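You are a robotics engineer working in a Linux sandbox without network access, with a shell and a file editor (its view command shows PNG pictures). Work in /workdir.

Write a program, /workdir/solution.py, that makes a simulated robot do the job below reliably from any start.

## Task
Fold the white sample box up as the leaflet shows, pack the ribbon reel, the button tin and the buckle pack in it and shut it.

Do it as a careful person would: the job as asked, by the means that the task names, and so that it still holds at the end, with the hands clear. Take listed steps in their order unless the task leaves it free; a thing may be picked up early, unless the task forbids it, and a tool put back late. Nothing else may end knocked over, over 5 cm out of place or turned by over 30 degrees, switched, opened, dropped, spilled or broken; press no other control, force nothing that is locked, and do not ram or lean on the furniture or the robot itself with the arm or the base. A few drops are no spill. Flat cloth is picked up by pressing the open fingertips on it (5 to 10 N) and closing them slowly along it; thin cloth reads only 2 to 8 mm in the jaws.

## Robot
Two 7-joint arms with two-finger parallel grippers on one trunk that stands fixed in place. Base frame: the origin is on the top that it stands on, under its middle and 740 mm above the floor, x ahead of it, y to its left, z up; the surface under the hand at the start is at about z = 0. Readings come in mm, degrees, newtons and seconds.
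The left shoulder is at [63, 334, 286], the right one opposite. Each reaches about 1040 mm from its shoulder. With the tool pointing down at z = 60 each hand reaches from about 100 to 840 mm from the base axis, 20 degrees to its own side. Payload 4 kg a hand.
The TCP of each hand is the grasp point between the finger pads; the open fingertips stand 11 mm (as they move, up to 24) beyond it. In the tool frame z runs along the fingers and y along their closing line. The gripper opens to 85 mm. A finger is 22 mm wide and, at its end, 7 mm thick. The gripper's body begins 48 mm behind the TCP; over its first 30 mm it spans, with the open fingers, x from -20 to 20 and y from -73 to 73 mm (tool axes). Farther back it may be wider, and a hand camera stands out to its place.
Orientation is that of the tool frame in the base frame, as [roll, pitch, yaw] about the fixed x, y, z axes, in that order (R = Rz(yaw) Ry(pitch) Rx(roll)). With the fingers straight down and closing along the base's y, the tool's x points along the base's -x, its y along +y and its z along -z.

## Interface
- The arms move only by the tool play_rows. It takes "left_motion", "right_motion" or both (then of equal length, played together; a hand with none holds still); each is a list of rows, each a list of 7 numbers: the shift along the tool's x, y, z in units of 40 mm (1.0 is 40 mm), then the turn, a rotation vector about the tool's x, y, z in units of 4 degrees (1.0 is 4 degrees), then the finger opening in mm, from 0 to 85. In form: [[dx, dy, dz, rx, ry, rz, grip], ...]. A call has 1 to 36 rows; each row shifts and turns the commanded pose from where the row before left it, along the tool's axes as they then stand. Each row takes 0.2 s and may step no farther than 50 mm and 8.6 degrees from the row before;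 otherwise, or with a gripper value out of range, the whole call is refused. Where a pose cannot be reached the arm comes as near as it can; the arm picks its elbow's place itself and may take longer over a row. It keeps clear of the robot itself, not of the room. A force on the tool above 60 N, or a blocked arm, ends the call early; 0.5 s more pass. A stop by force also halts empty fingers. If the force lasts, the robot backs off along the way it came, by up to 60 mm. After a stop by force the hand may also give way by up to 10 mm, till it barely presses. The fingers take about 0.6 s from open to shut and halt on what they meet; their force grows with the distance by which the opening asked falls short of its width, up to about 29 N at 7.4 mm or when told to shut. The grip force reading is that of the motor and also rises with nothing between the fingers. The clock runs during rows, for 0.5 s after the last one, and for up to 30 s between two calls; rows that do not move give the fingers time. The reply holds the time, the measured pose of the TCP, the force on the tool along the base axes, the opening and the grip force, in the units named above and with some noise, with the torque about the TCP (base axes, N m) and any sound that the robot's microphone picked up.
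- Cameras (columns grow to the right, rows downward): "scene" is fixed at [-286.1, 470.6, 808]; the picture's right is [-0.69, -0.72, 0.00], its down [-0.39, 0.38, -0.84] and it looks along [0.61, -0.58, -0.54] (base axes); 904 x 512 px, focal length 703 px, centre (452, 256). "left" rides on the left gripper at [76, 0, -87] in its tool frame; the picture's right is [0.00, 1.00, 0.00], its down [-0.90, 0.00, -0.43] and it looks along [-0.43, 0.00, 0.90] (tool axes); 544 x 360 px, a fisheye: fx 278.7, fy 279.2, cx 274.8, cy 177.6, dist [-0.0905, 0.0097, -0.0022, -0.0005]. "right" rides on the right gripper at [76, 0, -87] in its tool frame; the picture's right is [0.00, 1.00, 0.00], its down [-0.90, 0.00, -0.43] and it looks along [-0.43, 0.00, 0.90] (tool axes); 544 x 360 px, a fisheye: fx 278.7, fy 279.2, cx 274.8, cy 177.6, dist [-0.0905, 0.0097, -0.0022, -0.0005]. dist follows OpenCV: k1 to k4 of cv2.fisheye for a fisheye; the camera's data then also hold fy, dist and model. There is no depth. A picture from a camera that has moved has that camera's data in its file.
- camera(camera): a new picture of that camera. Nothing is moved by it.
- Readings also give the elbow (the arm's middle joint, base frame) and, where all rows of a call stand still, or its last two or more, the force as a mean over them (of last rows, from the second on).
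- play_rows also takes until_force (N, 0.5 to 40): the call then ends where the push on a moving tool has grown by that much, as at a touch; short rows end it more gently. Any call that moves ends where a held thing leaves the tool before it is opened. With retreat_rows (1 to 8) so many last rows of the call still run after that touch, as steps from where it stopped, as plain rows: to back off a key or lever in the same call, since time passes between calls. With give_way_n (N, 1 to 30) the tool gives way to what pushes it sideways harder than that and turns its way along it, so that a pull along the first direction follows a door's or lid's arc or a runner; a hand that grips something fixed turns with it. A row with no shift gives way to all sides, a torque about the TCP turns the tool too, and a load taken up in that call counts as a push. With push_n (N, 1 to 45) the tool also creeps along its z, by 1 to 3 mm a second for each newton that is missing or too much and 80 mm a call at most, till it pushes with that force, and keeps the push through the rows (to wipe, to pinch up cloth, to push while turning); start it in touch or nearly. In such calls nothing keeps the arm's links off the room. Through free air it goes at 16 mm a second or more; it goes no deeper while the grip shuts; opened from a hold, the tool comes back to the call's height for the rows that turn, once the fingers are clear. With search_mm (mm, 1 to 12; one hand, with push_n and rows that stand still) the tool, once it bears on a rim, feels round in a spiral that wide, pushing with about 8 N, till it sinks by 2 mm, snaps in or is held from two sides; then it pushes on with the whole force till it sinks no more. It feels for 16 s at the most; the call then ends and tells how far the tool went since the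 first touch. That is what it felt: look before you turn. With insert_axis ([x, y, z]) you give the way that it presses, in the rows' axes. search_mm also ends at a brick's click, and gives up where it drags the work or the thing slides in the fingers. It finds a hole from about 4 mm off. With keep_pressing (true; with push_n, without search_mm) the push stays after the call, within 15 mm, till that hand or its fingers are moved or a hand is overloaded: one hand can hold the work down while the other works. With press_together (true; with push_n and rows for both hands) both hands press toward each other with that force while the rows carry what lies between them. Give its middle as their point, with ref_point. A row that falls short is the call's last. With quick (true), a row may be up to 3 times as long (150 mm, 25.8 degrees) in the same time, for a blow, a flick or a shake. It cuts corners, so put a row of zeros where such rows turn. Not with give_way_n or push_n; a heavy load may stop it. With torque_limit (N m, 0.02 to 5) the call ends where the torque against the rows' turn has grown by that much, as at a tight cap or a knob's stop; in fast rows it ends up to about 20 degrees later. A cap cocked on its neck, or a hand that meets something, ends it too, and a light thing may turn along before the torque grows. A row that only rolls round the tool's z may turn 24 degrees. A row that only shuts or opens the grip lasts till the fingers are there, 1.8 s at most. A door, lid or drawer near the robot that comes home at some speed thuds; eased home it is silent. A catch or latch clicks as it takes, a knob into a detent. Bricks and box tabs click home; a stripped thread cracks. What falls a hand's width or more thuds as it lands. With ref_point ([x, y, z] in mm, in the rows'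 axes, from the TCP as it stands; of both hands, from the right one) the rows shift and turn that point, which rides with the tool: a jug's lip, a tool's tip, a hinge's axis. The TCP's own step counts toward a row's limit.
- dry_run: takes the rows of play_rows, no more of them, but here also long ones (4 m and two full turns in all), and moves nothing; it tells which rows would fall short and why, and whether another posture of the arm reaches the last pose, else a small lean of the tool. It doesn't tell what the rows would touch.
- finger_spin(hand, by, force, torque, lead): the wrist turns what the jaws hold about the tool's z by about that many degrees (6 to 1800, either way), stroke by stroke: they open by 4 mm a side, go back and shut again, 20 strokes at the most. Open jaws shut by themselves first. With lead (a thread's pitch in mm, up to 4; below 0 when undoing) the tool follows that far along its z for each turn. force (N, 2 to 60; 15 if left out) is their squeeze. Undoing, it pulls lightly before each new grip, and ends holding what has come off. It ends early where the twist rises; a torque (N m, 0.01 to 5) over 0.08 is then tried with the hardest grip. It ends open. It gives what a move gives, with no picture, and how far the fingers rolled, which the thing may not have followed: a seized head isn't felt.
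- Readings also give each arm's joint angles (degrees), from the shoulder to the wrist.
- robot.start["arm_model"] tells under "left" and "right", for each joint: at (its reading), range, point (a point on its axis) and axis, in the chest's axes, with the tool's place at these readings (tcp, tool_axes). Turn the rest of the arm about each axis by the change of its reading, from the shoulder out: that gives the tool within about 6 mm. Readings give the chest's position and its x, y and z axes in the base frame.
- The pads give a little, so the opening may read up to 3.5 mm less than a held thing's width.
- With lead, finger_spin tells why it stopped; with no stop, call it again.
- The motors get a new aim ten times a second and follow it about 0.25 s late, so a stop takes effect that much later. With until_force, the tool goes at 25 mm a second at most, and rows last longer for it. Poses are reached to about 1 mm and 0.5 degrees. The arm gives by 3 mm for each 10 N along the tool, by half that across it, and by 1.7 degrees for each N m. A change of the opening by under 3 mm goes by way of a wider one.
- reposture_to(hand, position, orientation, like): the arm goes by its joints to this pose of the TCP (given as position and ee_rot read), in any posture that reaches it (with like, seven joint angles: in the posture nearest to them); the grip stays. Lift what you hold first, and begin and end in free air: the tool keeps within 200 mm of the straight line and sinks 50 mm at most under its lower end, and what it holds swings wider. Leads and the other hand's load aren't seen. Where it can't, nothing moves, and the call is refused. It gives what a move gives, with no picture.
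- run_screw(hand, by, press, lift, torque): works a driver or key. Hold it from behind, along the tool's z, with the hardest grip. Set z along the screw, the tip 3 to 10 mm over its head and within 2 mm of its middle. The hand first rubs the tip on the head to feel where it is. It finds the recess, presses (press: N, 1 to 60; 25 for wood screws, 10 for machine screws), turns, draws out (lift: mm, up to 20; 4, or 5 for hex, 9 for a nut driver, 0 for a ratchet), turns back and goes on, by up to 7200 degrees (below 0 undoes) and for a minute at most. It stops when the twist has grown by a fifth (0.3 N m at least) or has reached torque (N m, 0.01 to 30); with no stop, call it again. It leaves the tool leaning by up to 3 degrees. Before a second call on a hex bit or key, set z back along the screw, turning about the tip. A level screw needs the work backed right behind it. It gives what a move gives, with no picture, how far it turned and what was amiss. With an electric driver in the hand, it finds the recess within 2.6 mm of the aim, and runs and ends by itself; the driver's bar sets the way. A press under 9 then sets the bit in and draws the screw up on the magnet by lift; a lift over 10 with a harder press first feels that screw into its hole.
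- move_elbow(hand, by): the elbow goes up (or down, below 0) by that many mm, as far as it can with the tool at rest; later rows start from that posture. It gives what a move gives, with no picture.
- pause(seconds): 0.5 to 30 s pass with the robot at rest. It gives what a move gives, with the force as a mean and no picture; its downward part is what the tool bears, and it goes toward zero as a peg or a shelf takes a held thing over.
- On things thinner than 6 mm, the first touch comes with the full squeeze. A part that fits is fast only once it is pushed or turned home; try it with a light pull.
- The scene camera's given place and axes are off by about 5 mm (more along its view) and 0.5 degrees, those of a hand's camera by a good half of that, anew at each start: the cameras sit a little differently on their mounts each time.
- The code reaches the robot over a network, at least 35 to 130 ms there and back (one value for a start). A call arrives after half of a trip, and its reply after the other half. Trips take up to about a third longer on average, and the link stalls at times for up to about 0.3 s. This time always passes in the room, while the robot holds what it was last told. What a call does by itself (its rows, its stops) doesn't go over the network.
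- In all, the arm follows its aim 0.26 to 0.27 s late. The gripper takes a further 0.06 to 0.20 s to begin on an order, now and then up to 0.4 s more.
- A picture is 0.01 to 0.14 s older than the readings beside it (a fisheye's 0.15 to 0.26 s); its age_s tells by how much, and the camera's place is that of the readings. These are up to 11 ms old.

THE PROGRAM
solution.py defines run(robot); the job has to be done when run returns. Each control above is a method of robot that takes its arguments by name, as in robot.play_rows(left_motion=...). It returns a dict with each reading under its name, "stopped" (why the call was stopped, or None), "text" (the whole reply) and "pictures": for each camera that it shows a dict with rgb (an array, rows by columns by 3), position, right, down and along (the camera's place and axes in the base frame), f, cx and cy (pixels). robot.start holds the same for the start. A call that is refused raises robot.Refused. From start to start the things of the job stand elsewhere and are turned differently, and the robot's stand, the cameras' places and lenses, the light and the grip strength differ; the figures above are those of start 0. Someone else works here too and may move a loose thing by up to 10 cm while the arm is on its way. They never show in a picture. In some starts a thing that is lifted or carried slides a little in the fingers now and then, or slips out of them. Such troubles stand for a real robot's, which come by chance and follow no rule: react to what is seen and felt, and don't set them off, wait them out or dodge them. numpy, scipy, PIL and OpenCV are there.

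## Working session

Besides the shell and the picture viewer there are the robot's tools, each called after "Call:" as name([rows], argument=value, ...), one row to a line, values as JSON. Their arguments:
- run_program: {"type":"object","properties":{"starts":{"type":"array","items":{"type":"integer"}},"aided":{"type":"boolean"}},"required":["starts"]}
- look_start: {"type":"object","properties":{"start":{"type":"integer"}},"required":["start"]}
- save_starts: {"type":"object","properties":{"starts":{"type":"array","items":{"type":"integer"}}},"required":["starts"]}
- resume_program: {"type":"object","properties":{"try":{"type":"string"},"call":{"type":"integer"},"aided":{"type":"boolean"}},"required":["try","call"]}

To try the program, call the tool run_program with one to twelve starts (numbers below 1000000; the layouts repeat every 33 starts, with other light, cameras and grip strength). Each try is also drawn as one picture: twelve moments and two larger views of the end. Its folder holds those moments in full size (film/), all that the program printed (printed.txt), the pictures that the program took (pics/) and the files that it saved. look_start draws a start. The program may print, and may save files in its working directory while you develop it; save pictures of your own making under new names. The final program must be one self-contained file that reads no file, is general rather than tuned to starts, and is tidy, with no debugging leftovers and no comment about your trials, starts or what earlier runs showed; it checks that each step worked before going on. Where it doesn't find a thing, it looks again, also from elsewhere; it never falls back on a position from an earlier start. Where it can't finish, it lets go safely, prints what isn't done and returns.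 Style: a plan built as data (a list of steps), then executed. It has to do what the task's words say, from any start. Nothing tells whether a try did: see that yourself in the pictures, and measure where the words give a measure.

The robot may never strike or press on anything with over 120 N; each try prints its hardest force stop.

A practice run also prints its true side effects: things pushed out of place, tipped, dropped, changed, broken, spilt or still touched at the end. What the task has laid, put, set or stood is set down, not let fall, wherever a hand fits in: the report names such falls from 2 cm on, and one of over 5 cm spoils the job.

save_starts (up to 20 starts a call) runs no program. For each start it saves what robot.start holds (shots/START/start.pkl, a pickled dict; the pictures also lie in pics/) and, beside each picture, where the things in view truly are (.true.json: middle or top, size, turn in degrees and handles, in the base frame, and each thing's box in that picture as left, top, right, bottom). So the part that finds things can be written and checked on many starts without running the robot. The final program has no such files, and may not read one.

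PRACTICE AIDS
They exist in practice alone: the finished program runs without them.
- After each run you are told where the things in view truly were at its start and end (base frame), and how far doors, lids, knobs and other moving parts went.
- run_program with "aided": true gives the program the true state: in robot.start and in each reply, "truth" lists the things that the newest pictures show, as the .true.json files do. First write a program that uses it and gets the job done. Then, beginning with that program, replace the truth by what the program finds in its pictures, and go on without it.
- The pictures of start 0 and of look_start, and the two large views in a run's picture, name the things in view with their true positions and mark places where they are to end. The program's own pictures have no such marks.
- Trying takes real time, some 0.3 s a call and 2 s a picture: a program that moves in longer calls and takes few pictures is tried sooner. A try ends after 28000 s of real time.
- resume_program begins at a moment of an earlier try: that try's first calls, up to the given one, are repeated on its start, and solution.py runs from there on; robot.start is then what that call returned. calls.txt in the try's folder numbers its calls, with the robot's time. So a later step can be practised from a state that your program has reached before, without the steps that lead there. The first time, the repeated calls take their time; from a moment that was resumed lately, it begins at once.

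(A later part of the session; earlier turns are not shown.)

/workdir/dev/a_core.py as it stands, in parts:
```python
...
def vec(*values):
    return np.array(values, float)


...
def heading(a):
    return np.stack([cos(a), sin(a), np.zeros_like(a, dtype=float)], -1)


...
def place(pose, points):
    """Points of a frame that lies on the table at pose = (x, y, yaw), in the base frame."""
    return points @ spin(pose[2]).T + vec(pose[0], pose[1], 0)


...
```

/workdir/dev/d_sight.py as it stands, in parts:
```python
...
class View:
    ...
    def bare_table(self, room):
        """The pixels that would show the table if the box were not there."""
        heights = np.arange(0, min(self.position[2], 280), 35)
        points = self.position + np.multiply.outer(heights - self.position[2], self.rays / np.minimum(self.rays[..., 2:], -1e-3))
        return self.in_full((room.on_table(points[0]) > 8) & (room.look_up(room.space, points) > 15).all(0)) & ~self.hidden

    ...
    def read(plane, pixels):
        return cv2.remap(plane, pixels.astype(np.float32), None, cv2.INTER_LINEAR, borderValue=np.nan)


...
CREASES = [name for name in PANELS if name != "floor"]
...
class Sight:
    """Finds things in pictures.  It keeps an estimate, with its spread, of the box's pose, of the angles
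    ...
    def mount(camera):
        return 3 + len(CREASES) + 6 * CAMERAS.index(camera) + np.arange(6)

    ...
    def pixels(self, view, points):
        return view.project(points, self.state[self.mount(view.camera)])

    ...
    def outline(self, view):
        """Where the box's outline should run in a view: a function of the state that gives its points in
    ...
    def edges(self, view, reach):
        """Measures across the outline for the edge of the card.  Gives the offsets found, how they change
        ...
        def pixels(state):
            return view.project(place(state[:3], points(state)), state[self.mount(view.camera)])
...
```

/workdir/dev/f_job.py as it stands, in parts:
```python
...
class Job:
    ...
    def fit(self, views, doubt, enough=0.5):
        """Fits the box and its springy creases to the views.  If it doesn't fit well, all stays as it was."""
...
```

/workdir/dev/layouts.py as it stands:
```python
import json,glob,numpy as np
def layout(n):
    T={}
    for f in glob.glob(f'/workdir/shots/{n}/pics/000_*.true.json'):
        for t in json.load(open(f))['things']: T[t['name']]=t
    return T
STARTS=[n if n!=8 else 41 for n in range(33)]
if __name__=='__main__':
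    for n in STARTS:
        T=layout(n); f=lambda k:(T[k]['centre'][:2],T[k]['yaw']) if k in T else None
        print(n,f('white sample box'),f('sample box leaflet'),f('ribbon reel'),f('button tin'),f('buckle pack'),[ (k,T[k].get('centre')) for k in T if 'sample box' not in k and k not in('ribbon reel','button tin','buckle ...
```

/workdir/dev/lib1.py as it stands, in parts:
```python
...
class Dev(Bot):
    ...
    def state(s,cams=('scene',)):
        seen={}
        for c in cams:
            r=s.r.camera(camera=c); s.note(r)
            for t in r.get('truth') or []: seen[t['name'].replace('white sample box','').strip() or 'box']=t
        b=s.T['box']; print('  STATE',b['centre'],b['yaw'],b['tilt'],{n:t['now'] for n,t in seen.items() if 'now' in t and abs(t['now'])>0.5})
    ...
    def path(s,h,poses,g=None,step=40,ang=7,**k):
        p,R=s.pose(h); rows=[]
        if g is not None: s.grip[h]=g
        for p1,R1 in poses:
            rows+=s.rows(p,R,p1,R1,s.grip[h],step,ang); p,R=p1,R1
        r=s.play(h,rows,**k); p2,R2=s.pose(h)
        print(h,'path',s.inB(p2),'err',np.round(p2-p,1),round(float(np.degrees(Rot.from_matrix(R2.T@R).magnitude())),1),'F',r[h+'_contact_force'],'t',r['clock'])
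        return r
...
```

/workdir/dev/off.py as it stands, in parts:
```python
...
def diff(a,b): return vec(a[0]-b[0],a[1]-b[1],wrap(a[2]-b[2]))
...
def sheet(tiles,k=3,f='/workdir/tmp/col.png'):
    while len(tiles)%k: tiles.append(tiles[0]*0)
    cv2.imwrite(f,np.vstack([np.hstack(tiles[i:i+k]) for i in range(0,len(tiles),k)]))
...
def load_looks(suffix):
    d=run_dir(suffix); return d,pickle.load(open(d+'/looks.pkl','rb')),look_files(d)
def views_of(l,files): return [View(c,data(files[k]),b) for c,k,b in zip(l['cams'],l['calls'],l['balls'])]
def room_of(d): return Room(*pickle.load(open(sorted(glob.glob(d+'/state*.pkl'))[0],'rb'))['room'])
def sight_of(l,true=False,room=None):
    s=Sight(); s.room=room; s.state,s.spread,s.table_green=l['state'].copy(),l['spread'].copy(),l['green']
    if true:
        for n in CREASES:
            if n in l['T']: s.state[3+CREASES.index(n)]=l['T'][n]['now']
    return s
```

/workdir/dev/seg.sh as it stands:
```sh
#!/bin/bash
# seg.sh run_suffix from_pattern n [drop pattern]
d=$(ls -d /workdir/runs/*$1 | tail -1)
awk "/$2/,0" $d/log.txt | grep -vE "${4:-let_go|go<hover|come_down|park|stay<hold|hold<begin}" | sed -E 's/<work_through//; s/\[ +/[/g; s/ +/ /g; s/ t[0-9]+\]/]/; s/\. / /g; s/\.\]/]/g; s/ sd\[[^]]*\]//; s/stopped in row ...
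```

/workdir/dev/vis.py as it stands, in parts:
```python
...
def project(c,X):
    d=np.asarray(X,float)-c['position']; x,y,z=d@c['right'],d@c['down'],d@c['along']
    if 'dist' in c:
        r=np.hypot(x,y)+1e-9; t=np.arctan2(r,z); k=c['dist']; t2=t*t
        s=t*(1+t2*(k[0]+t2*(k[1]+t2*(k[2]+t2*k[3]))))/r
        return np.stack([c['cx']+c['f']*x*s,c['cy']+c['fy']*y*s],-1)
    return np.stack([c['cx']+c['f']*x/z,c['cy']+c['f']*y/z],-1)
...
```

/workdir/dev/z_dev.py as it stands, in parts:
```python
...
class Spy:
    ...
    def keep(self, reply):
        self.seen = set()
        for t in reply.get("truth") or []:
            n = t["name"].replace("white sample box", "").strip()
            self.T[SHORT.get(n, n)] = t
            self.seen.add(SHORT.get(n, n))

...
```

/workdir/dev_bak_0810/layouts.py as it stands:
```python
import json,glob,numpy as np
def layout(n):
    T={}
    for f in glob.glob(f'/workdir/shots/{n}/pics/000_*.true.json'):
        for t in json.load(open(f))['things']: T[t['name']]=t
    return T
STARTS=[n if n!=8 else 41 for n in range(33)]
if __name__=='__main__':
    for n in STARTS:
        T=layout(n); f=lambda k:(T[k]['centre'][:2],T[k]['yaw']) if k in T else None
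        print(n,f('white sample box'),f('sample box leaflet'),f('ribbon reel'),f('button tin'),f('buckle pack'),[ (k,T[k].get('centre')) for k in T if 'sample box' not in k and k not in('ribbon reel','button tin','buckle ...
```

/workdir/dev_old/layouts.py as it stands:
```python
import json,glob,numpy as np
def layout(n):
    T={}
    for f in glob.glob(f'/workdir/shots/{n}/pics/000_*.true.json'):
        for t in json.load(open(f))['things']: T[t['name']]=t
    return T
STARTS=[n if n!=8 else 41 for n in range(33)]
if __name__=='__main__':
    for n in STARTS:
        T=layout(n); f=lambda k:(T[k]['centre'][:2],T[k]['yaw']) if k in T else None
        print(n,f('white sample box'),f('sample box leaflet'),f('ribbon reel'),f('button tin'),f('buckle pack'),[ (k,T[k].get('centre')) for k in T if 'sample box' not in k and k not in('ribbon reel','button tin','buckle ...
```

```bash
cd /workdir; D='let_go|go<hover|come_down|park|stay<hold|hold<begin|reach<|touch<lift|begin<|raise_el|fit@'; W=170 dev/seg.sh 063_start36 "== swing" 22 "$D"; for r in 35 42 43; do echo "-- $r"; W=130 dev/seg.sh 063_start$r "== swing" 60 "$D" | grep -E "swing_up|stand_up|let_set" | head -12; done
```

```text
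== swing up: lid at call 331, box [255.4 314.1 -45.5]
 likeliest {} true {'back': 0, 'lid': 0}
 likeliest {} true {'back': 0, 'lid': 0}
 [349] swing_up L[39.7 308.5 41.1] F[0.6 0.4 -0.5] g56 H22 | 
 [350] swing_up L[40.2 300.7 41.8] F[0.6 -1.8 -0.3] g2 H21 | flap=90
 [351] close<swing_up L[40.2 300.8 41.8] F[1.7 -2.2 -0 ] g2 H21 | 
 [352] swing_up L[39.3 193.7 225.3] F[0.9 -2.8 -5.7] g2 H21 | inner=90 top=89 lid=16 flap=26 back=47 rbe=86
 [353] pause<let_set L[39.5 193.9 225.4] F[-0.1 -2.5 -6.2] g2 H22 | 
 [354] let_set<swing_up L[40.7 193.5 279.9] F[0.1 -0.4 -0.1] g60 H24 | flap=53 back=12 rbe=81
 favours 0.94
 likeliest {'back': 16, 'lid': 0} true {'back': 12, 'lid': 16}
== stand up: back at call 357, box [252.8 307.4 -45.8]
 likeliest {} true {'back': 12, 'lid': 5}
 likeliest {} true {'back': 13, 'lid': 5}
 [374] stand_up L[44.5 78.8 113.2] F[0.2 0.4 1.2] g0 H19 | lw=114 lbe=151 lid=101 flap=65 back=38 rbe=150 rw=115
 [375] pause<let_set L[44.6 79.1 113.3] F[-0.5 0.7 0.9] g0 H18 | 
 [376] let_set<stand_up L[45.6 296.7 231 ] F[0.4 0 0.4] g0 H20 | lbe=88 lid=54 back=21 rbe=88 rw=99
 favours 0.81
 likeliest {'back': 32, 'lid': 40} true {'back': 21, 'lid': 54}
== pack: ribbon reel at call 379, box [252.7 306.9 -45.5]
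 find ribbon reel@383 [530 635 0] score 0.85 true [529.0, 639.0, 19.0] yaw -120.0 tilt 0
 [384] pick_up<pack L[-42.1 429.2 103.8] F[-0.7 0.1 -0.8] g77 | 
-- 35
 [435] swing_up R[1.1 310.2 40.5] F[0.2 -0.4 1 ] g56 H23 | 
 [436] swing_up R[0 302.1 41 ] F[0.4 2.4 0.9] g3 H24 | flap=90
 [437] close<swing_up R[0 302.1 41 ] F[0.7 2.4 1.4] g3 H23 | 
 [438] swing_up R[-0.2 191.6 228 ] F[1.3 -1.4 -4.7] g3 H24 | lbe=87 lid=10 flap=26
 [439] pause<let_set R[-0.6 192 228 ] F[0.3 -1.1 -4.3] g3 H24 | 
 [440] let_set<swing_up R[0.1 196.6 278.6] F[0.3 0.3 -0.4] g60 H23 | back=14 lbe=82 flap=55
 [462] stand_up R[-45.5 80.4 114.3] F[0.2 1.5 3.5] g0 E76/27 H20 | rbe=90 back=90 lbe=90 lid=30 flap=68
 [463] pause<let_set R[-45.6 80.6 114.4] F[-0.5 2.4 1.6] g0 E76/28 H20 | 
 [464] let_set<stand_up R[-43.7 295.5 229.6] F[0.6 -1 1.2] g0 E77/9 H19 | rbe=85 back=40 lbe=85 lid=12
-- 42
 [379] swing_up L[-0.1 308.9 42 ] F[0.5 -0.3 -1.1] g56 E4/69 H20 | 
 [380] swing_up L[0.1 300.7 41.8] F[1 -2 -0.6] g3 E4/69 H22 | flap=90
 [381] close<swing_up L[0.1 300.8 41.6] F[1.3 -2.4 -0.1] g3 E4/69 H22 | 
 [382] swing_up L[1.4 195.1 225.3] F[2.4 -0.9 -3.7] g3 E5/69 H22 | back=52 lid=10 rbe=87 flap=28
 [383] pause<let_set L[1.1 194.7 225.7] F[1.8 -1.3 -4.3] g3 E6/69 H21 | 
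 [384] let_set<swing_up L[-0.1 194.4 278.5] F[-0.4 0.3 -0.5] g60 E4/69 H22 | back=14 rbe=84 flap=57
 [403] stand_up L[-0.4 78.8 115.7] F[-0.1 2.2 2.9] g0 H18 | lbe=90 back=90 lid=29 rbe=90 flap=70
 [404] pause<let_set L[-0.3 79.5 114.9] F[0.3 1.7 2.6] g0 H18 | 
 [405] let_set<stand_up L[-0.3 294.6 230.9] F[-0.5 -0.1 -0.1] g0 H21 | lbe=85 back=40 lid=12 rbe=85
-- 43
!! swing_up: Trouble there is no free path for the left hand
 [475] swing_up R[-0.6 310.3 42.3] F[0.6 0.4 -0.4] g56 H22 | 
 [476] swing_up R[-0.4 301 41.9] F[-0.3 -0.2 0.2] g3 H21 | flap=90
 [477] close<swing_up R[-0.4 301 41.9] F[-1.1 -1.3 0.3] g3 H21 | 
 [478] swing_up R[1.1 192.5 226.3] F[-0.4 0 -3.3] g3 H20 | lbe=86 lid=17 flap=26
 [479] pause<let_set R[0.8 192.8 225.9] F[0.5 -0.2 -2.3] g3 H22 | 
 [480] let_set<swing_up R[-0.3 193.8 279.2] F[0.5 0.1 -0.3] g60 H22 | lbe=82 back=13 flap=55
!! stand_up: Trouble the box is not to be seen as it should be
!! stand_up: Trouble the box is not to be seen as it should be
 [556] stand_up R[0.3 77.6 113.8] F[0.9 1 2.7] g0 E90/45 H20 | lbe=90 back=90 rbe=90 lid=36 flap=70
 [557] pause<let_set R[0.2 77.5 113.6] F[0.5 1.6 2.8] g0 E88/45 H19 | 
 [558] let_set<stand_up R[-1.9 298.6 232.4] F[-0.2 0.3 0.5] g0 E91/48 H20 | rbe=86 lid=16
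```

View /workdir/runs/063_start43/film.png

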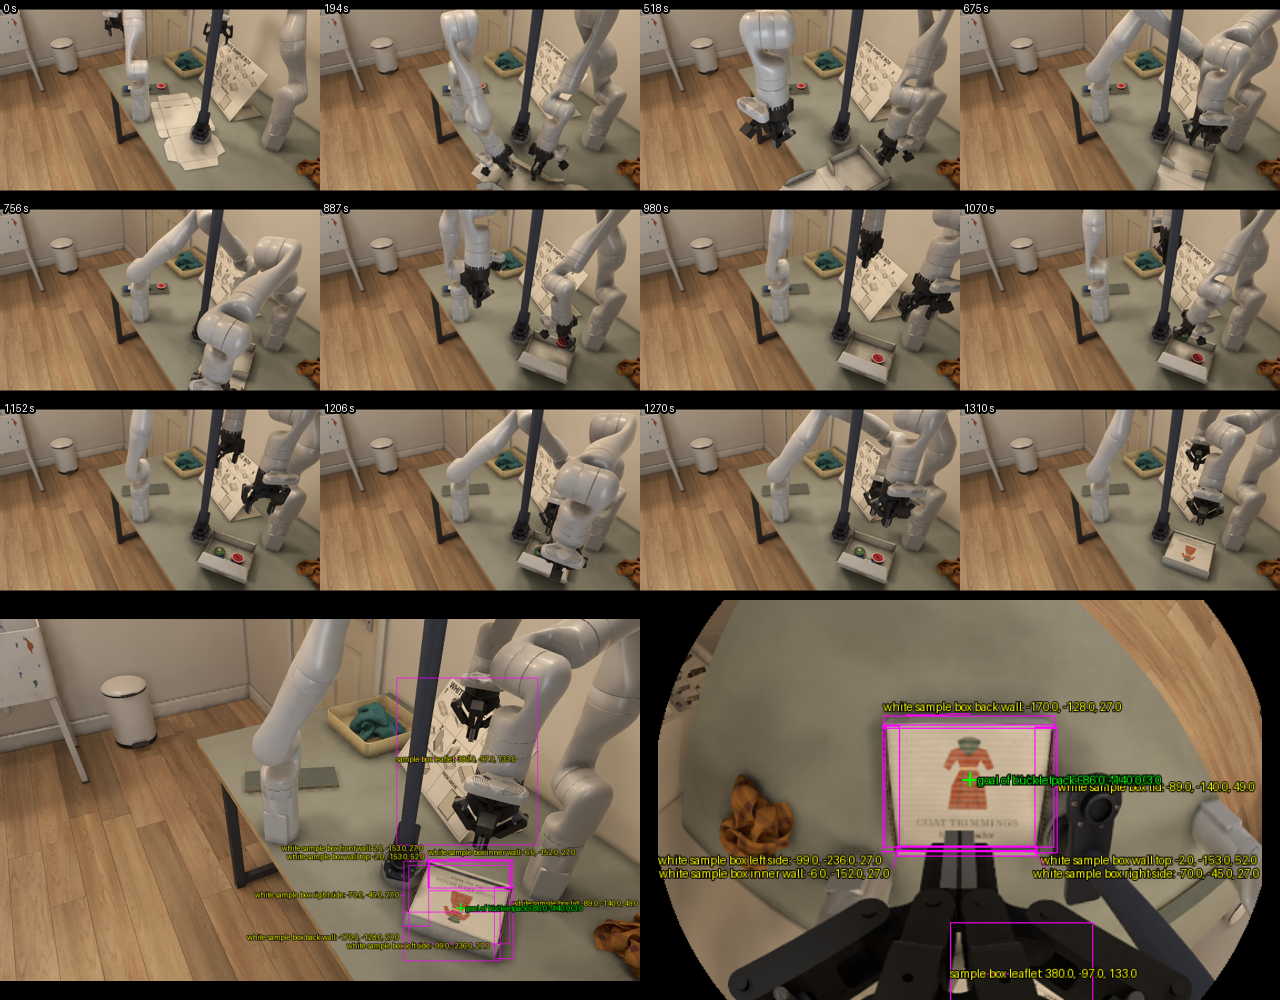

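```bash
cd /workdir; awk '/== fold: flap/,0' runs/063_start43/log.txt | grep -E "^==|^!!|fit@|search" | sed -E 's/\[ +/[/g; s/ +/ /g; s/ sd\[[^]]*\]//' | cut -c1-130 | head -48; cat dev/off.py | head -70
```

```text
== fold: flap at call 369, box [-94.4 -145.1 440.1]
 fit@374 share 0.52 n401 moved[-0.7 0.6 -0.4] ERR[-1. -0.5 -0.2] 
 fit@386 share 0.56 n270 moved[-0.1 0.8 0.1] ERR[-1.1 0.3 -0.1] 
 fit@403 share 0.47 n278 moved[3.3 -0. 0.3] ERR[-0.8 -2.7 -0.8] 
== fold: left wing at call 403, box [-95.1 -143.7 439.9]
 fit@407 share 0.43 n391 moved[3.4 0.2 0.5] ERR[-0.7 -2.5 -0.7] 
 search moved [6.5 0.8 0.2]
 fit@407 share 0.44 n390 moved[-2.9 -0.5 0.2] ERR[-0.6 -2.4 -0.6] 
!! fold: Trouble the box is not to be seen as it should be
 fit@417 share 0.58 n646 moved[2.1 4.9 0.7] ERR[-4. 0.3 0.6] 
== fold: left wing at call 417, box [-93. -138.7 440.6]
 fit@423 share 0.51 n674 moved[2.9 -0. -0.1] ERR[-1.1 0.3 0.5] 
 fit@434 share 0.45 n392 moved[0. -0.3 -0.1] ERR[-0.1 1. 0.4] 
 search moved [3.2 -2.5 -0.8]
 fit@434 share 0.46 n394 moved[-3.3 2.1 0.6] ERR[-0.1 0.8 0.4] 
 fit@448 share 0.43 n360 moved[0.8 0.1 -0. ] ERR[0.7 0.9 0.3] 
== swing up: lid at call 448, box [-90.1 -139.2 440.4]
!! swing_up: Trouble there is no free path for the left hand
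 fit@459 share 0.54 n558 moved[-3.5 -0.8 -0.2] ERR[-4.6 -0.9 0.2] flap:88/81
== swing up: lid at call 459, box [-93.6 -139.9 440.2]
 fit@464 share 0.49 n501 moved[3.3 -0.1 0. ] ERR[-1.3 -1. 0.2] lid:-11/0
 search moved [3. 0. 0.]
 fit@464 share 0.49 n513 moved[0.6 -0.1 0. ] ERR[-1. -1. 0.2] lid:-11/0
 fit@473 share 0.54 n274 moved[0.7 0. -0.2] ERR[-0.2 -1. 0. ] flap:87/81
 fit@483 share 0.54 n407 moved[-0.6 1.6 -0.1] ERR[0.1 0.5 -0.1] 
== stand up: back at call 483, box [-89.9 -138.5 439.9]
 fit@490 share 0.57 n625 moved[4.6 -0.3 0.3] ERR[4.7 0.2 0.2] 
 fit@499 share 0.47 n334 moved[0.3 -0.9 -0.1] ERR[5. -0.7 0.1] back:7/13
 search moved [-12.2 -1. -0.8]
 fit@499 share 0.31 n313 moved[4.4 -0.2 0.5] ERR[-3.1 -0.9 -0.1] 
!! stand_up: Trouble the box is not to be seen as it should be
 fit@507 share 0.46 n551 moved[-7.8 -1.2 -0.9] ERR[-3.1 -0.9 -0.7] lid:-9/2
 search moved [-7. -3. -1.]
 fit@507 share 0.48 n546 moved[-0.8 1.3 0.3] ERR[-3.1 -1.5 -0.5] 
 fit@512 share 0.45 n611 moved[-7.5 0.7 -0.4] ERR[-2.8 0.9 -0.2] lid:-8/2
 search moved [-4. -3. -1.]
 fit@512 share 0.53 n612 moved[-3.9 0.9 0.3] ERR[-3.2 -1.9 -0.5] 
== stand up: back at call 512, box [-93.2 -140.9 439.5]
 fit@517 share 0.54 n670 moved[6.9 -0.3 0.4] ERR[3.6 -2.2 -0.1] front:96/89
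 fit@526 share 0.49 n331 moved[0.5 1.1 0.2] ERR[4.2 -1.2 0. ] back:7/13
 search moved [-10.8 1. -0.5]
 fit@526 share 0.29 n320 moved[4.8 0.5 0.6] ERR[-2.3 -0.7 -0.1] 
!! stand_up: Trouble the box is not to be seen as it should be
 fit@534 share 0.44 n631 moved[-4.3 2.5 0. ] ERR[-0.7 0.3 -0.1] 
 search moved [-7. 0. -1.]
 fit@534 share 0.42 n641 moved[1.9 1.8 0.8] ERR[-1.4 -0.4 -0.4] 
 fit@539 share 0.51 n646 moved[-4.3 3.3 0.3] ERR[-0.6 1.1 0.2] 
== stand up: back at call 539, box [-90.6 -137.9 440.2]
"""offline harness"""
import sys,glob,json,pickle,time,re; sys.path.insert(0,'/workdir/dev')
from layouts import *
for f in ('a_core','d_sight','b_ways','e_plan'): exec(open(f'/workdir/dev/{f}.py').read())
np.set_printoptions(precision=1,suppress=True,linewidth=200)
def data(f):
    c=json.load(open(f[:-4]+'.json')); c['rgb']=np.ascontiguousarray(cv2.imread(f)[...,::-1]); return c
CAM_AT=vec(76,0,-87); CAM_AX=np.array([[0,1,0],[-0.903,0,-0.43],[-0.43,0,0.903]])
def tool_of(c):
    R=np.array([c[k] for k in ('right','down','along')]).T@CAM_AX
    return vec(*c['position'])-R@CAM_AT,R
def balls_of(tools,gap=85):
    out=[FIXED_BALLS]
    for h,(p,R) in tools.items():
        out.append(np.c_[arm_centres(h,hand_centres(p[None],R[None],gap),posture(h,p[None],R[None])[1])[0],ARM_RADII])
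    return np.vstack(out)
def survey_views(n):
    fs=sorted(glob.glob(f'/workdir/runs/048_start{n}/pics/*.png')); cs=[(f[:-4].split('_')[-1],data(f)) for f in fs]
    tools={h:tool_of(c) for h,c in cs[:2]}; views=[]
    for i,(h,c) in enumerate(cs):
        if i==3: tools['right']=tool_of(cs[6][1])
        if h in HANDS: tools[h]=tool_of(c)
        views.append(View(h,c,balls_of(tools)))
    return views
def true_pose(T):
    b=T['white sample box']; pts=[(vec(0,0),vec(*b['centre'][:2]))]
    for k,(x,y) in {'lid':(0,219.05),'lid flap':(0,322),'inner wall':(0,-169.5),'right side':(122.25,0),'left side':(-122.25,0),'front wall':(0,-112.1),'back wall':(0,112.1),'wall top':(0,-141)}.items():
        if 'white sample box '+k in T: pts.append((vec(x,y),vec(*T['white sample box '+k]['centre'][:2])))
    a,c=(np.array(v) for v in zip(*pts)); A=(a-a.mean(0))@vec(1,0)+1j*((a-a.mean(0))@vec(0,1)); C=(c-c.mean(0))@np.array([1,1j])
    yaw=np.degrees(np.angle((C*A.conj()).sum())) if len(a)>2 else b['yaw']
    return vec(*(c.mean(0)-spin(yaw)[:2,:2]@a.mean(0)),yaw)
def diff(a,b): return vec(a[0]-b[0],a[1]-b[1],wrap(a[2]-b[2]))
SURVEYS=(33,34,35,36,38,42,43,47,49,50,55,64)
ROOMS=(0,1,2,3,5,9,10,14,16,17,22,31)
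def load_room(n):
    d=pickle.load(open(f'/workdir/tmp/room{n}.pkl','rb')); return Room(d['table'],d['leaflet'],d['board'],d['clutter']),d
def draw_room(room,boxes=(),label='',scale=3.0,pts=()):
    nx,ny=int(800/scale),int(460/scale)
    G=place(room.table,np.mgrid[-nx:nx,-ny:ny,:1][...,0].transpose(1,2,0)*scale)
    im=np.dstack([room.look_up(room.plan,G),room.look_up(room.space,G+20*Z),room.look_up(room.space,G+120*Z)]).transpose(1,0,2)[::-1]
    im=np.ascontiguousarray((np.clip(im,0,8)*20+70).astype(np.uint8))
    px=lambda p:(unplace(room.table,p)[...,:2]/scale*vec(1,-1)+vec(nx,ny))
    cv2.polylines(im,[px(place(room.table,np.c_[TABLE,np.zeros(4)])).astype(np.int32)],True,(0,0,0))
    for h in HANDS:
        cv2.circle(im,tuple(px(SHOULDER[h]).astype(int)),int(715/scale),(0,140,0) if h=='left' else (160,0,160)); cv2.putText(im,h[0].upper(),tuple(px(SHOULDER[h]).astype(int)+[-5,5]),0,0.5,(255,255,255),2)
    cv2.arrowedLine(im,tuple(px(vec(0,0,0)).astype(int)),tuple(px(vec(120,0,0)).astype(int)),(0,0,0))
    for pose,col in boxes:
        for name,(*_,o) in PANELS.items(): cv2.polylines(im,[px(place(pose,np.c_[o,np.zeros(len(o))])).astype(np.int32)],True,col,2 if name=='floor' else 1)
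    for p,col in pts: cv2.circle(im,tuple(px(vec(p[0],p[1],0)).astype(int)),1,col,-1)
    cv2.putText(im,label,(5,ny*2-6),0,0.55,(0,0,255),2)
    return im
def sheet(tiles,k=3,f='/workdir/tmp/col.png'):
    while len(tiles)%k: tiles.append(tiles[0]*0)
    cv2.imwrite(f,np.vstack([np.hstack(tiles[i:i+k]) for i in range(0,len(tiles),k)]))
def run_dir(suffix): return sorted(glob.glob(f'/workdir/runs/*{suffix}'))[-1]
def look_files(d):
    calls=[int(l.split()[0]) for l in open(d+'/calls.txt') if 'camera' in l]
    fs=[f for f in sorted(glob.glob(d+'/pics/*.png'),key=lambda f:int(f.split('/')[-1].split('_')[0])) if '/000_' not in f]
    return dict(zip(calls[-len(fs):],fs))
def load_looks(suffix):
    d=run_dir(suffix); return d,pickle.load(open(d+'/looks.pkl','rb')),look_files(d)
def views_of(l,files): return [View(c,data(files[k]),b) for c,k,b in zip(l['cams'],l['calls'],l['balls'])]
def room_of(d): return Room(*pickle.load(open(sorted(glob.glob(d+'/state*.pkl'))[0],'rb'))['room'])
def sight_of(l,true=False,room=None):
    s=Sight(); s.room=room; s.state,s.spread,s.table_green=l['state'].copy(),l['spread'].copy(),l['green']
    if true:
        for n in CREASES:
            if n in l['T']: s.state[3+CREASES.index(n)]=l['T'][n]['now']
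    return s
```

```bash
cd /workdir; cat > tmp/lk.py <<'E'
import sys; sys.path.insert(0,'/workdir/dev')
from off import *
rows=[]
for a in sys.argv[1:]:
    suf,c=a.split('@'); d,L,files=load_looks(suf); room=room_of(d)
    l=[l for l in L if l['count']==int(c)][0]; V=views_of(l,files); s=sight_of(l,room=room)
    print(a,s.fit(V)); tiles=[]
    for v,k in zip(V,l['calls']):
        im=cv2.imread(files[k]); im=np.clip(im*1.25,0,255).astype(np.uint8); pts,nrm=s.outline(v)
        if len(nrm):
            at=s.pixels(v,place(s.box,pts(s.state))); off,_,n=s.edges(v,3); print('  ',v.camera,'in view',n,'edges',len(off),'agree',(abs(off)<1.5).sum())
            good=getattr(s,'dbg',None)
            steps=np.arange(-5,5.1,.5); lines=np.exp(v.read(v.light,at[:,None]+steps[:,None]*nrm[:,None])); seen=np.isfinite(lines).all(1); lines=np.nan_to_num(lines,nan=1)
            fall=(lines[:,:-4]-lines[:,4:])/lines.max(1,keepdims=True); mid=fall[:,5:-5]
            for p,se,f,g in zip(at+3*nrm,seen,mid.max(1),mid.min(1)):
                if se: cv2.circle(im,tuple(np.round(p).astype(int)),1,(0,200,0) if f>.05 else (255,0,0) if g<-.05 else (0,0,255),-1)
        tiles.append(cv2.resize(im,(im.shape[1]*360//im.shape[0],360),interpolation=cv2.INTER_AREA))
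    rows.append(np.hstack(tiles)[:,:1724])
cv2.imwrite('/workdir/tmp/col.png',np.vstack(rows))
E
python3 tmp/lk.py 063_start43@407 063_start43@490 063_start43@499
```

```text
063_start43@407 (np.float64(0.4322250639386189), np.int64(391))
   left in view 90 edges 55 agree 43
   right in view 154 edges 70 agree 64
   scene in view 143 edges 94 agree 59
063_start43@490 (np.float64(0.5728), np.int64(625))
   left in view 158 edges 153 agree 106
   right in view 273 edges 237 agree 169
   scene in view 221 edges 157 agree 84
063_start43@499 (np.float64(0.47305389221556887), np.int64(334))
   left in view 89 edges 83 agree 54
   right in view 132 edges 93 agree 81
   scene in view 111 edges 36 agree 22
```

View /workdir/tmp/col.png

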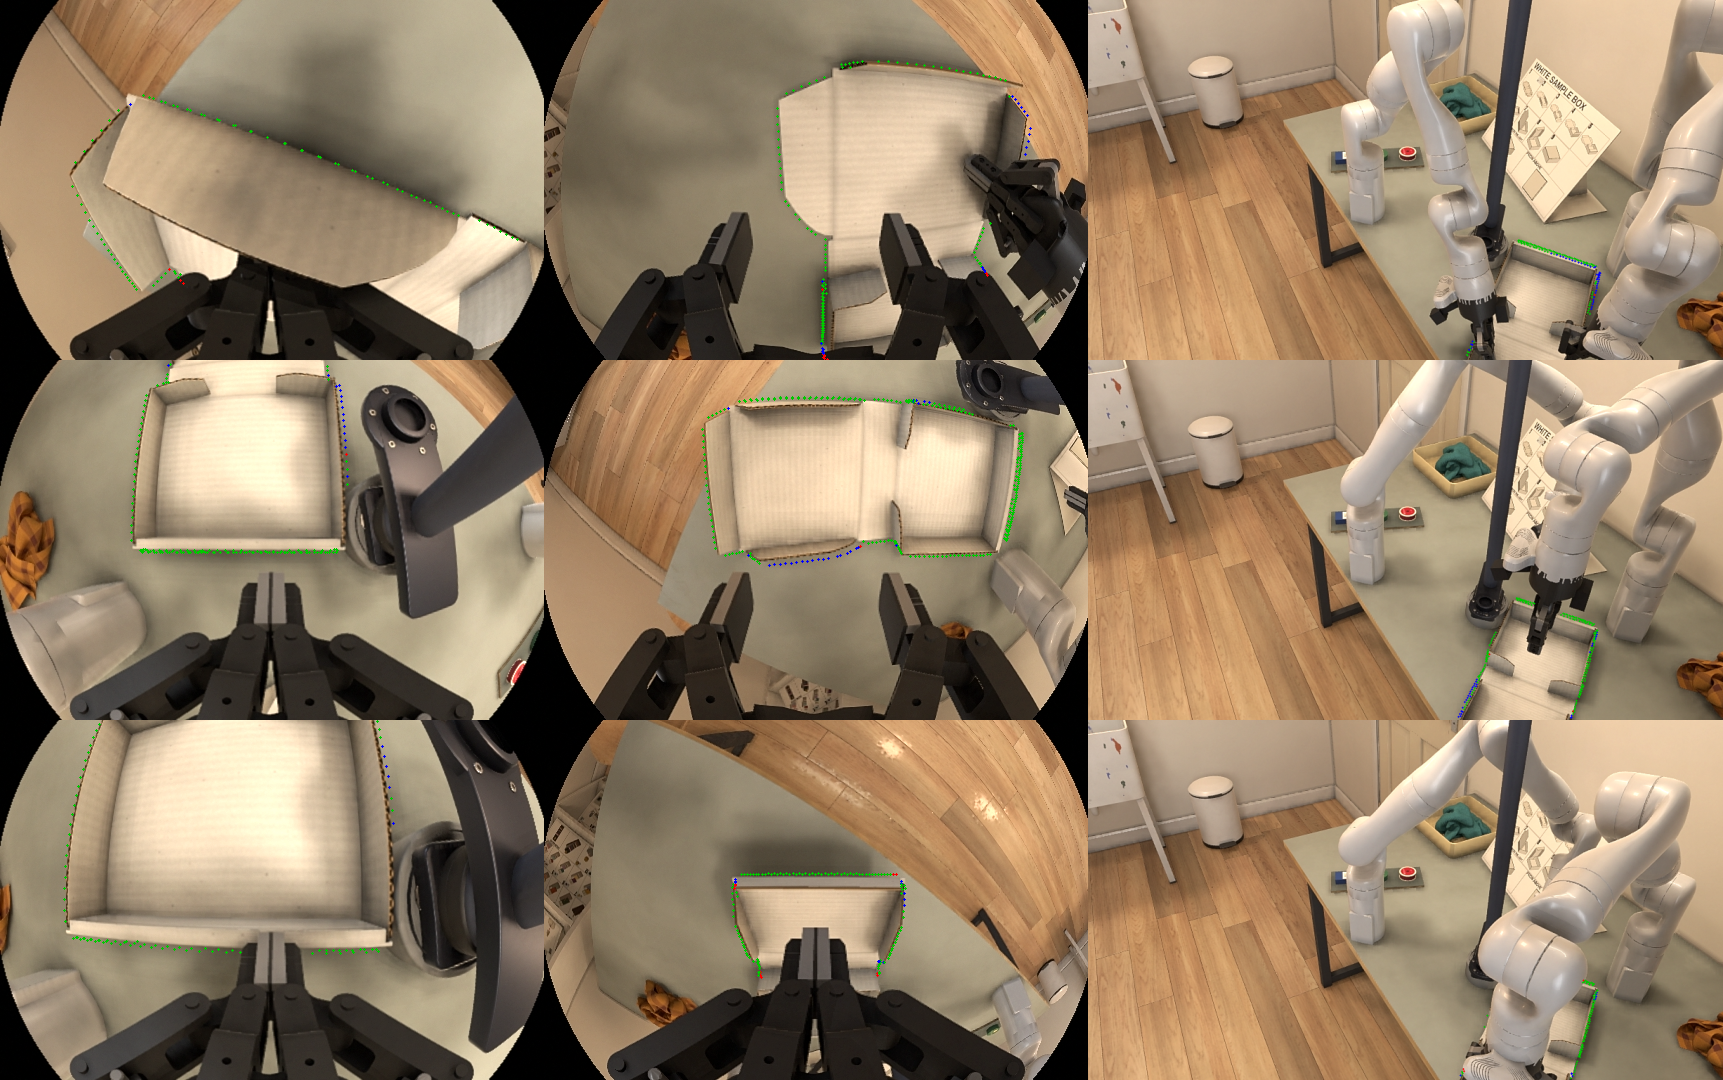

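```bash
cd /workdir; cat > tmp/bench.py <<'E'
"""bench.py variant.py runs... : replays the fits of runs, carrying the mount estimate"""
import sys; sys.path.insert(0,'/workdir/dev')
from off import *
if sys.argv[1]!='-': exec(open(sys.argv[1]).read())
for suf in sys.argv[2:]:
    d,L,files=load_looks(suf); room=room_of(d); keep=None; E=[];S=[];W=[];done=set(); t0=time.time()
    for l in L:
        if l['count'] in done or 'box' not in l['seen']: continue
        done.add(l['count']); b=l['T']['box']; tb=vec(*b['centre'][:2],b['yaw'])
        if np.hypot(*diff(l['state'][:3],tb)[:2])>9 or max(abs(l['T'][n]['now']-l['state'][3+CREASES.index(n)]) for n in ('back','lid','front') if n in l['T'])>25: continue
        V=views_of(l,files); s=sight_of(l,room=room if keep is not None else room); m=3+len(CREASES)
        if keep is not None: s.state[m:]=keep[0]; s.spread[m:,:]=0; s.spread[:,m:]=0; s.spread[m:,m:]=keep[1]
        st,sp=s.state.copy(),s.spread.copy()
        sh,n=s.fit(V); e=diff(s.box,tb); E.append(np.hypot(*e[:2])); S.append(sh)
        if sh>.45 or keep is None: keep=s.state[m:].copy(),s.spread[m:,m:].copy()
        if len(E)%4==0:
            s.state,s.spread=st,sp; s.state[:2]=tb[:2]+16*heading(tb[2]+45*(len(E)//4))[:2]; sh,n=s.fit(V)
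            if np.hypot(*diff(s.box,tb)[:2])>6: W.append(sh)
    print(suf,len(E),'err 50/90/max',np.percentile(E,[50,90,100]),'share min/10/50 %.2f %.2f %.2f'%tuple(np.percentile(S,[0,10,50])),'wrong',len(W),'50/max %.2f %.2f'%tuple(np.percentile(W,[50,100])),'t%.0f'%(time.time()-t0),flush=True)
E
cat > tmp/v1.py <<'E'
def edges(self, view, reach):
    points, normal = self.outline(view)
    if not len(normal):
        return np.zeros(0), np.zeros((0, len(self.state))), 0
    def pixels(state):
        return view.project(place(state[:3], points(state)), state[self.mount(view.camera)])
    at = pixels(self.state)
    steps = np.arange(-reach - 5, reach + 5.1, 0.5)
    across = at[:, None] + steps[:, None] * normal[:, None]
    lines = np.exp(view.read(view.light, across))
    seen = np.isfinite(lines[:, 6:-6]).all(1)
    lines = np.nan_to_num(lines[:, 6:-6], nan=1.0)
    if not hasattr(view, "cardness"):
        tint = view.green - self.table_green[view.camera]
        table = view.plain & (abs(tint) < 0.014) & ~view.hidden
        usual = np.median(view.light[table]) if table.sum() > 2000 else 5.0
        warm = np.median(view.warm[table]) if table.sum() > 2000 else 0.25
        c = np.max([np.clip((view.light - usual - 0.27) / 0.05, -1, 1), np.clip((-0.011 - tint) / 0.005, -1, 1), np.clip((view.warm - warm - 0.13) / 0.05, -1, 1)], 0)
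        view.cardness = (c * view.bare_table(self.room)).astype(np.float32)
    card = np.nan_to_num(view.read(view.cardness, across))
    kernel = np.r_[np.ones(7), np.zeros(3), -np.ones(7)] / 14
    parting = ndimage.correlate1d(card, kernel, 1)[:, 8:-8]
    fall = (lines[:, :-4] - lines[:, 4:]) / lines.max(1, keepdims=True)
    steps = steps[8:-8]
    merit = np.where(fall > 0, 1, RISE * np.clip(parting, 0, 1)) * abs(fall) ** POW * (BASE + np.clip(parting, 0, 1))
    best = (merit * (1 - 0.5 * (steps / (reach + 1)) ** 2))[:, 2:-2].argmax(1) + 2
    near = best[:, None] + np.arange(-2, 3)
    peak = np.take_along_axis(fall, near, 1)
    peak *= np.sign(peak[:, 2:3])
    _, slope, curve = np.polynomial.polynomial.polyfit(np.linspace(-1, 1, 5), peak.T, 2)
    summit = -slope / np.minimum(2 * curve, -1e-6)
    offset = steps[best] + summit
    good = seen & (peak[:, 2] > 0.05) & (abs(summit) < 0.8) & (lines.min(1) > DARK)
    slopes = np.zeros((len(at), len(self.state)))
    for i in np.r_[:3 + len(CREASES), self.mount(view.camera)]:
        slopes[:, i] = ((pixels(self.state + 0.1 * np.eye(len(self.state))[i]) - at) * normal).sum(1) / 0.1
    return offset[good], slopes[good], seen.sum()
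Sight.edges = edges
import os
RISE, POW, BASE, DARK = eval(os.environ.get("P", "1,0.5,0.3,40"))
E
R="063_start35 063_start36 063_start42 063_start43"; (python3 tmp/bench.py - $R > tmp/b0.txt 2>&1 &) ; python3 tmp/bench.py tmp/v1.py $R; sleep 20; cat tmp/b0.txt
```

```text
063_start35 58 err 50/90/max [1.4 2.2 3.7] share min/10/50 0.56 0.63 0.73 wrong 7 50/max 0.46 0.58 t20
063_start36 46 err 50/90/max [0.9 2.1 4.3] share min/10/50 0.47 0.62 0.77 wrong 6 50/max 0.44 0.51 t16
063_start42 51 err 50/90/max [2.1 3.3 6.8] share min/10/50 0.47 0.56 0.66 wrong 7 50/max 0.37 0.43 t19
063_start43 92 err 50/90/max [2.1 4.4 5.1] share min/10/50 0.39 0.52 0.60 wrong 8 50/max 0.38 0.52 t34
063_start35 58 err 50/90/max [1.5 2.3 3.4] share min/10/50 0.53 0.64 0.73 wrong 8 50/max 0.44 0.59 t16
063_start36 46 err 50/90/max [1.  1.9 3.1] share min/10/50 0.49 0.55 0.76 wrong 9 50/max 0.45 0.55 t14
063_start42 51 err 50/90/max [2.1 3.4 7.8] share min/10/50 0.40 0.53 0.66 wrong 8 50/max 0.36 0.53 t15
063_start43 92 err 50/90/max [2.7 4.8 7. ] share min/10/50 0.38 0.42 0.53 wrong 14 50/max 0.39 0.73 t29
```

```bash
cd /workdir; sed -e "s/E.append(np.hypot(\*e\[:2\])); S.append(sh)/E.append(np.hypot(*e[:2])); S.append(sh); (len(E)%4==1 or E[-1]>4.3) and print(l['count'],l['step'],(e*vec(1,1,0))@spin(tb[2])+e[2]*Z,'%.2f'%sh,'L',s.state[s.mount('left')],'R',s.state[s.mount('right')])/" tmp/bench.py > tmp/bench2.py; python3 tmp/bench2.py tmp/v1.py 063_start42 063_start43 | sed -E 's/\[ +/[/g; s/ +/ /g' | cut -c1-120
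```

```text
15 None [1.2 -2.6 0.3] 0.94 L [-0.5 -0.3 1.6 -0. -0.1 -0.1] R [-0.1 -0. -0.9 0.1 -0.1 -0.2]
55 slide [1.4 -2. -0.1] 0.79 L [1. 1. 0.5 0.1 -0.2 -0.2] R [0.2 -0.2 -0.4 0.1 -0.1 -0.2]
95 rsf [2.1 -2.6 0. ] 0.64 L [1.4 0.9 0.5 0.1 -0.2 -0.2] R [0.4 -0.1 -0.5 0.1 -0.1 -0.2]
117 lbet [2.1 -1.8 0.4] 0.62 L [1.4 0.8 0.6 0.1 -0.2 -0.2] R [0.4 -0.3 -0.6 0.1 -0.1 -0.2]
158 lfet [-1.3 6.5 -0.3] 0.55 L [1.1 0.8 0.6 0.1 -0.2 -0.2] R [0.4 -0.3 -0.6 0.1 -0.1 -0.3]
165 lfet [-0.4 6.8 -0.2] 0.52 L [1.1 0.9 0.6 0.1 -0.2 -0.2] R [0.4 -0.3 -0.6 0.1 -0.1 -0.3]
183 frontc [-0. 0.7 -0.1] 0.67 L [0.9 0.8 0.6 0.1 -0.2 -0.2] R [0.4 -0.3 -0.5 0.1 -0.1 -0.3]
232 frontc [-1.5 1.2 0. ] 0.59 L [0.9 0.8 0.6 0.1 -0.2 -0.2] R [0.4 -0.3 -0.4 0.1 -0.1 -0.2]
266 flapf [0.4 -1.5 -0.3] 0.63 L [0.9 0.8 0.6 0. -0.2 -0.2] R [0.4 -0.3 -0.5 0.1 -0.1 -0.2]
314 rwf [-1.2 -1. 0.6] 0.65 L [0.9 0.8 0.7 0. -0.2 -0.2] R [0.4 -0.3 -0.5 0.1 -0.1 -0.2]
347 lwf [-3. -2.7 -0.1] 0.65 L [0.9 0.9 0.7 0. -0.2 -0.2] R [0.3 -0.3 -0.5 0.1 -0.1 -0.3]
387 lids [-1.1 -1.9 -0. ] 0.66 L [0.8 0.9 0.8 0. -0.2 -0.2] R [0.2 -0.3 -0.5 0.1 -0.1 -0.3]
425 rrp [-1.4 0.1 0.3] 0.72 L [0.8 0.9 0.8 0. -0.2 -0.2] R [0.2 -0.3 -0.5 0.1 -0.1 -0.3]
500 bpp [0.2 0.5 0.5] 0.77 L [0.8 0.9 0.8 0. -0.2 -0.2] R [0.2 -0.3 -0.5 0.1 -0.1 -0.3]
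063_start42 51 err 50/90/max [2.1 3.3 6.8] share min/10/50 0.47 0.56 0.66 wrong 7 50/max 0.37 0.43 t17
15 None [2.4 0.4 -0.1] 0.95 L [-0.1 -0.9 -0.2 0.1 -0. 0. ] R [1.2 0.2 2.4 -0. 0. -0.1]
70 rsf [1.5 -0.8 0.3] 0.70 L [-0.7 -2.3 0.3 0. -0. -0. ] R [1.7 -0.4 2.9 -0. -0. -0.2]
103 slide [0.4 -0.4 0.6] 0.66 L [-0.2 -2.3 0.4 0. -0. -0.1] R [1.6 -0.2 3. -0. 0. -0.2]
138 rbet [1.5 -0.5 0.2] 0.71 L [0.1 -2.3 0.1 -0. -0.1 -0.1] R [1.7 -0.4 3.1 -0. -0. -0.2]
162 rfet [1.6 0.4 0.1] 0.69 L [0.1 -2.4 0.1 -0. -0.1 -0.1] R [1.8 -0.5 3.3 -0.1 -0. -0.2]
201 slide [-1.7 -1.3 0.1] 0.76 L [0.2 -2.4 0.1 -0. -0.1 -0.1] R [1.8 -0.4 3.4 -0.1 -0. -0.2]
231 frontc [-1. -2.1 0.1] 0.76 L [0.3 -2.4 0. -0. -0.1 -0.1] R [1.8 -0.4 3.5 -0. -0. -0.2]
263 frontl [-1.3 -1.7 0.3] 0.63 L [0.4 -2.6 -0. -0.1 -0.1 -0.1] R [1.8 -0.3 3.5 -0. -0. -0.2]
301 rwf [-1.9 -2.2 -0.3] 0.64 L [0.5 -2.5 -0.1 -0.1 -0.1 -0.1] R [1.8 -0.3 3.5 -0. -0. -0.2]
344 slide [-1.3 -1.2 -0.4] 0.63 L [0.6 -2.4 -0.2 -0. -0.1 -0.1] R [1.7 -0.2 3.5 -0. -0. -0.2]
374 flapf [-0.2 1.4 -0.3] 0.50 L [0.6 -2.4 -0.2 -0. -0.1 -0.1] R [1.8 -0.2 3.6 -0. -0. -0.2]
417 lwf [-1.7 1.5 0.2] 0.58 L [0.4 -2.3 -0.2 -0. -0.1 -0.1] R [1.8 -0.1 3.6 -0. -0. -0.2]
459 lids [-2.5 3.8 -0.3] 0.55 L [0.4 -2.2 -0.2 -0. -0.1 -0.1] R [1.8 -0.1 3.6 -0. -0. -0.2]
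490 backs [0.9 -4.5 0.1] 0.61 L [0.4 -2.2 -0.2 -0. -0.1 -0.1] R [1.8 -0.1 3.6 -0. -0. -0.2]
499 backs [-2. -4.7 -0.1] 0.61 L [0.4 -2.2 -0.2 -0. -0.1 -0.1] R [1.8 -0.1 3.6 -0. -0. -0.2]
517 backs [-2.4 -2.6 -0.4] 0.58 L [0.4 -2.2 -0.2 -0. -0.1 -0.1] R [1.8 -0.1 3.6 -0. -0. -0.2]
526 backs [-2. -4.1 -0. ] 0.64 L [0.4 -2.2 -0.2 -0. -0.1 -0.1] R [1.8 -0.1 3.6 -0. -0. -0.2]
544 backs [-2.1 -4.6 -0.3] 0.57 L [0.4 -2.2 -0.2 -0. -0.1 -0.1] R [1.8 -0.1 3.6 -0. -0. -0.2]
554 backs [-1.4 -4.3 -0.1] 0.62 L [0.4 -2.2 -0.2 -0. -0.1 -0.1] R [1.8 -0.1 3.6 -0. -0. -0.2]
595 rrp [-0.2 -2.6 0.1] 0.60 L [0.4 -2.2 -0.2 -0. -0.1 -0.1] R [1.8 -0.1 3.7 -0. -0. -0.2]
629 rrp [-1. 3.1 0.1] 0.57 L [0.4 -2.2 -0.2 -0. -0.1 -0.1] R [1.8 -0.1 3.7 -0. -0. -0.2]
661 rrp [-0.2 1.7 0.2] 0.54 L [0.4 -2.2 -0.2 -0. -0.1 -0.1] R [1.8 -0.1 3.6 -0. -0. -0.2]
673 rrp [-3. 3.6 -0. ] 0.47 L [0.4 -2.2 -0.2 -0. -0.1 -0.1] R [1.8 -0.1 3.7 -0. -0. -0.2]
716 btp [-0.6 3.6 0.2] 0.39 L [0.4 -2.2 -0.2 -0. -0.1 -0.1] R [1.8 -0.2 3.6 -0. -0. -0.2]
775 bpp [-1.3 3. 0.1] 0.57 L [0.4 -2.2 -0.2 -0. -0.1 -0.1] R [1.8 -0.2 3.6 -0. -0. -0.2]
818 lids [-0.2 -4.6 0.1] 0.61 L [0.4 -2.2 -0.2 -0. -0.1 -0.1] R [1.8 -0.2 3.7 -0. -0. -0.2]
846 lids [-0.1 0.9 0.1] 0.55 L [0.4 -2.2 -0.2 -0. -0.1 -0.1] R [1.8 -0.2 3.7 -0. -0. -0.2]
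856 lids [-1.6 -4.1 -0.2] 0.60 L [0.4 -2.2 -0.2 -0. -0.1 -0.1] R [1.8 -0.2 3.7 -0. -0. -0.2]
865 lids [-0.5 -4.7 0.1] 0.61 L [0.4 -2.2 -0.2 -0. -0.1 -0.1] R [1.8 -0.2 3.7 -0. -0. -0.2]
063_start43 92 err 50/90/max [2.1 4.4 5.1] share min/10/50 0.39 0.52 0.60 wrong 8 50/max 0.38 0.52 t32
```

```bash
cd /workdir; cat > tmp/lz.py <<'E'
import sys; sys.path.insert(0,'/workdir/dev')
from off import *
tiles=[]
for a in sys.argv[1:]:
    suf,c=a.split('@'); d,L,files=load_looks(suf); room=room_of(d)
    l=[l for l in L if l['count']==int(c)][0]; V=views_of(l,files); s=sight_of(l,True,room=room)
    b=l['T']['box']; s.state[:3]=*b['centre'][:2],b['yaw']
    for v,k in zip(V,l['calls']):
        im=cv2.imread(files[k]); pts,nrm=s.outline(v)
        if not len(nrm): continue
        P=pts(s.state); at=s.pixels(v,place(s.box,P)); sel=(P[:,1]<-75)&(abs(P[:,0])<80)&np.isfinite(v.read(v.light,at[None])[0])
        if sel.sum()<3: continue
        c0=at[sel][np.argmin(abs(P[sel][:,0]-45))]; K=6; W,H=48,36
        M=np.array([[K,0,K*(W/2-c0[0])],[0,K,K*(H/2-c0[1])]]); z=cv2.warpAffine(im,M,(W*K,H*K),flags=cv2.INTER_CUBIC)
        for p in at: cv2.circle(z,tuple(np.round(M@[*p,1]).astype(int)),2,(0,0,255),-1)
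        mm=np.linalg.norm(s.pixels(v,place(s.box,P[sel][:1]+Y))-at[sel][0])
        cv2.putText(z,f'{c} {v.camera} {mm:.1f}px/mm',(3,14),0,.5,(0,255,255),1); tiles.append(z)
sheet(tiles,5)
E
python3 tmp/lz.py 063_start43@490 063_start43@499 063_start43@459 063_start43@629 063_start43@716 063_start42@158
```

```text
(no output)
```

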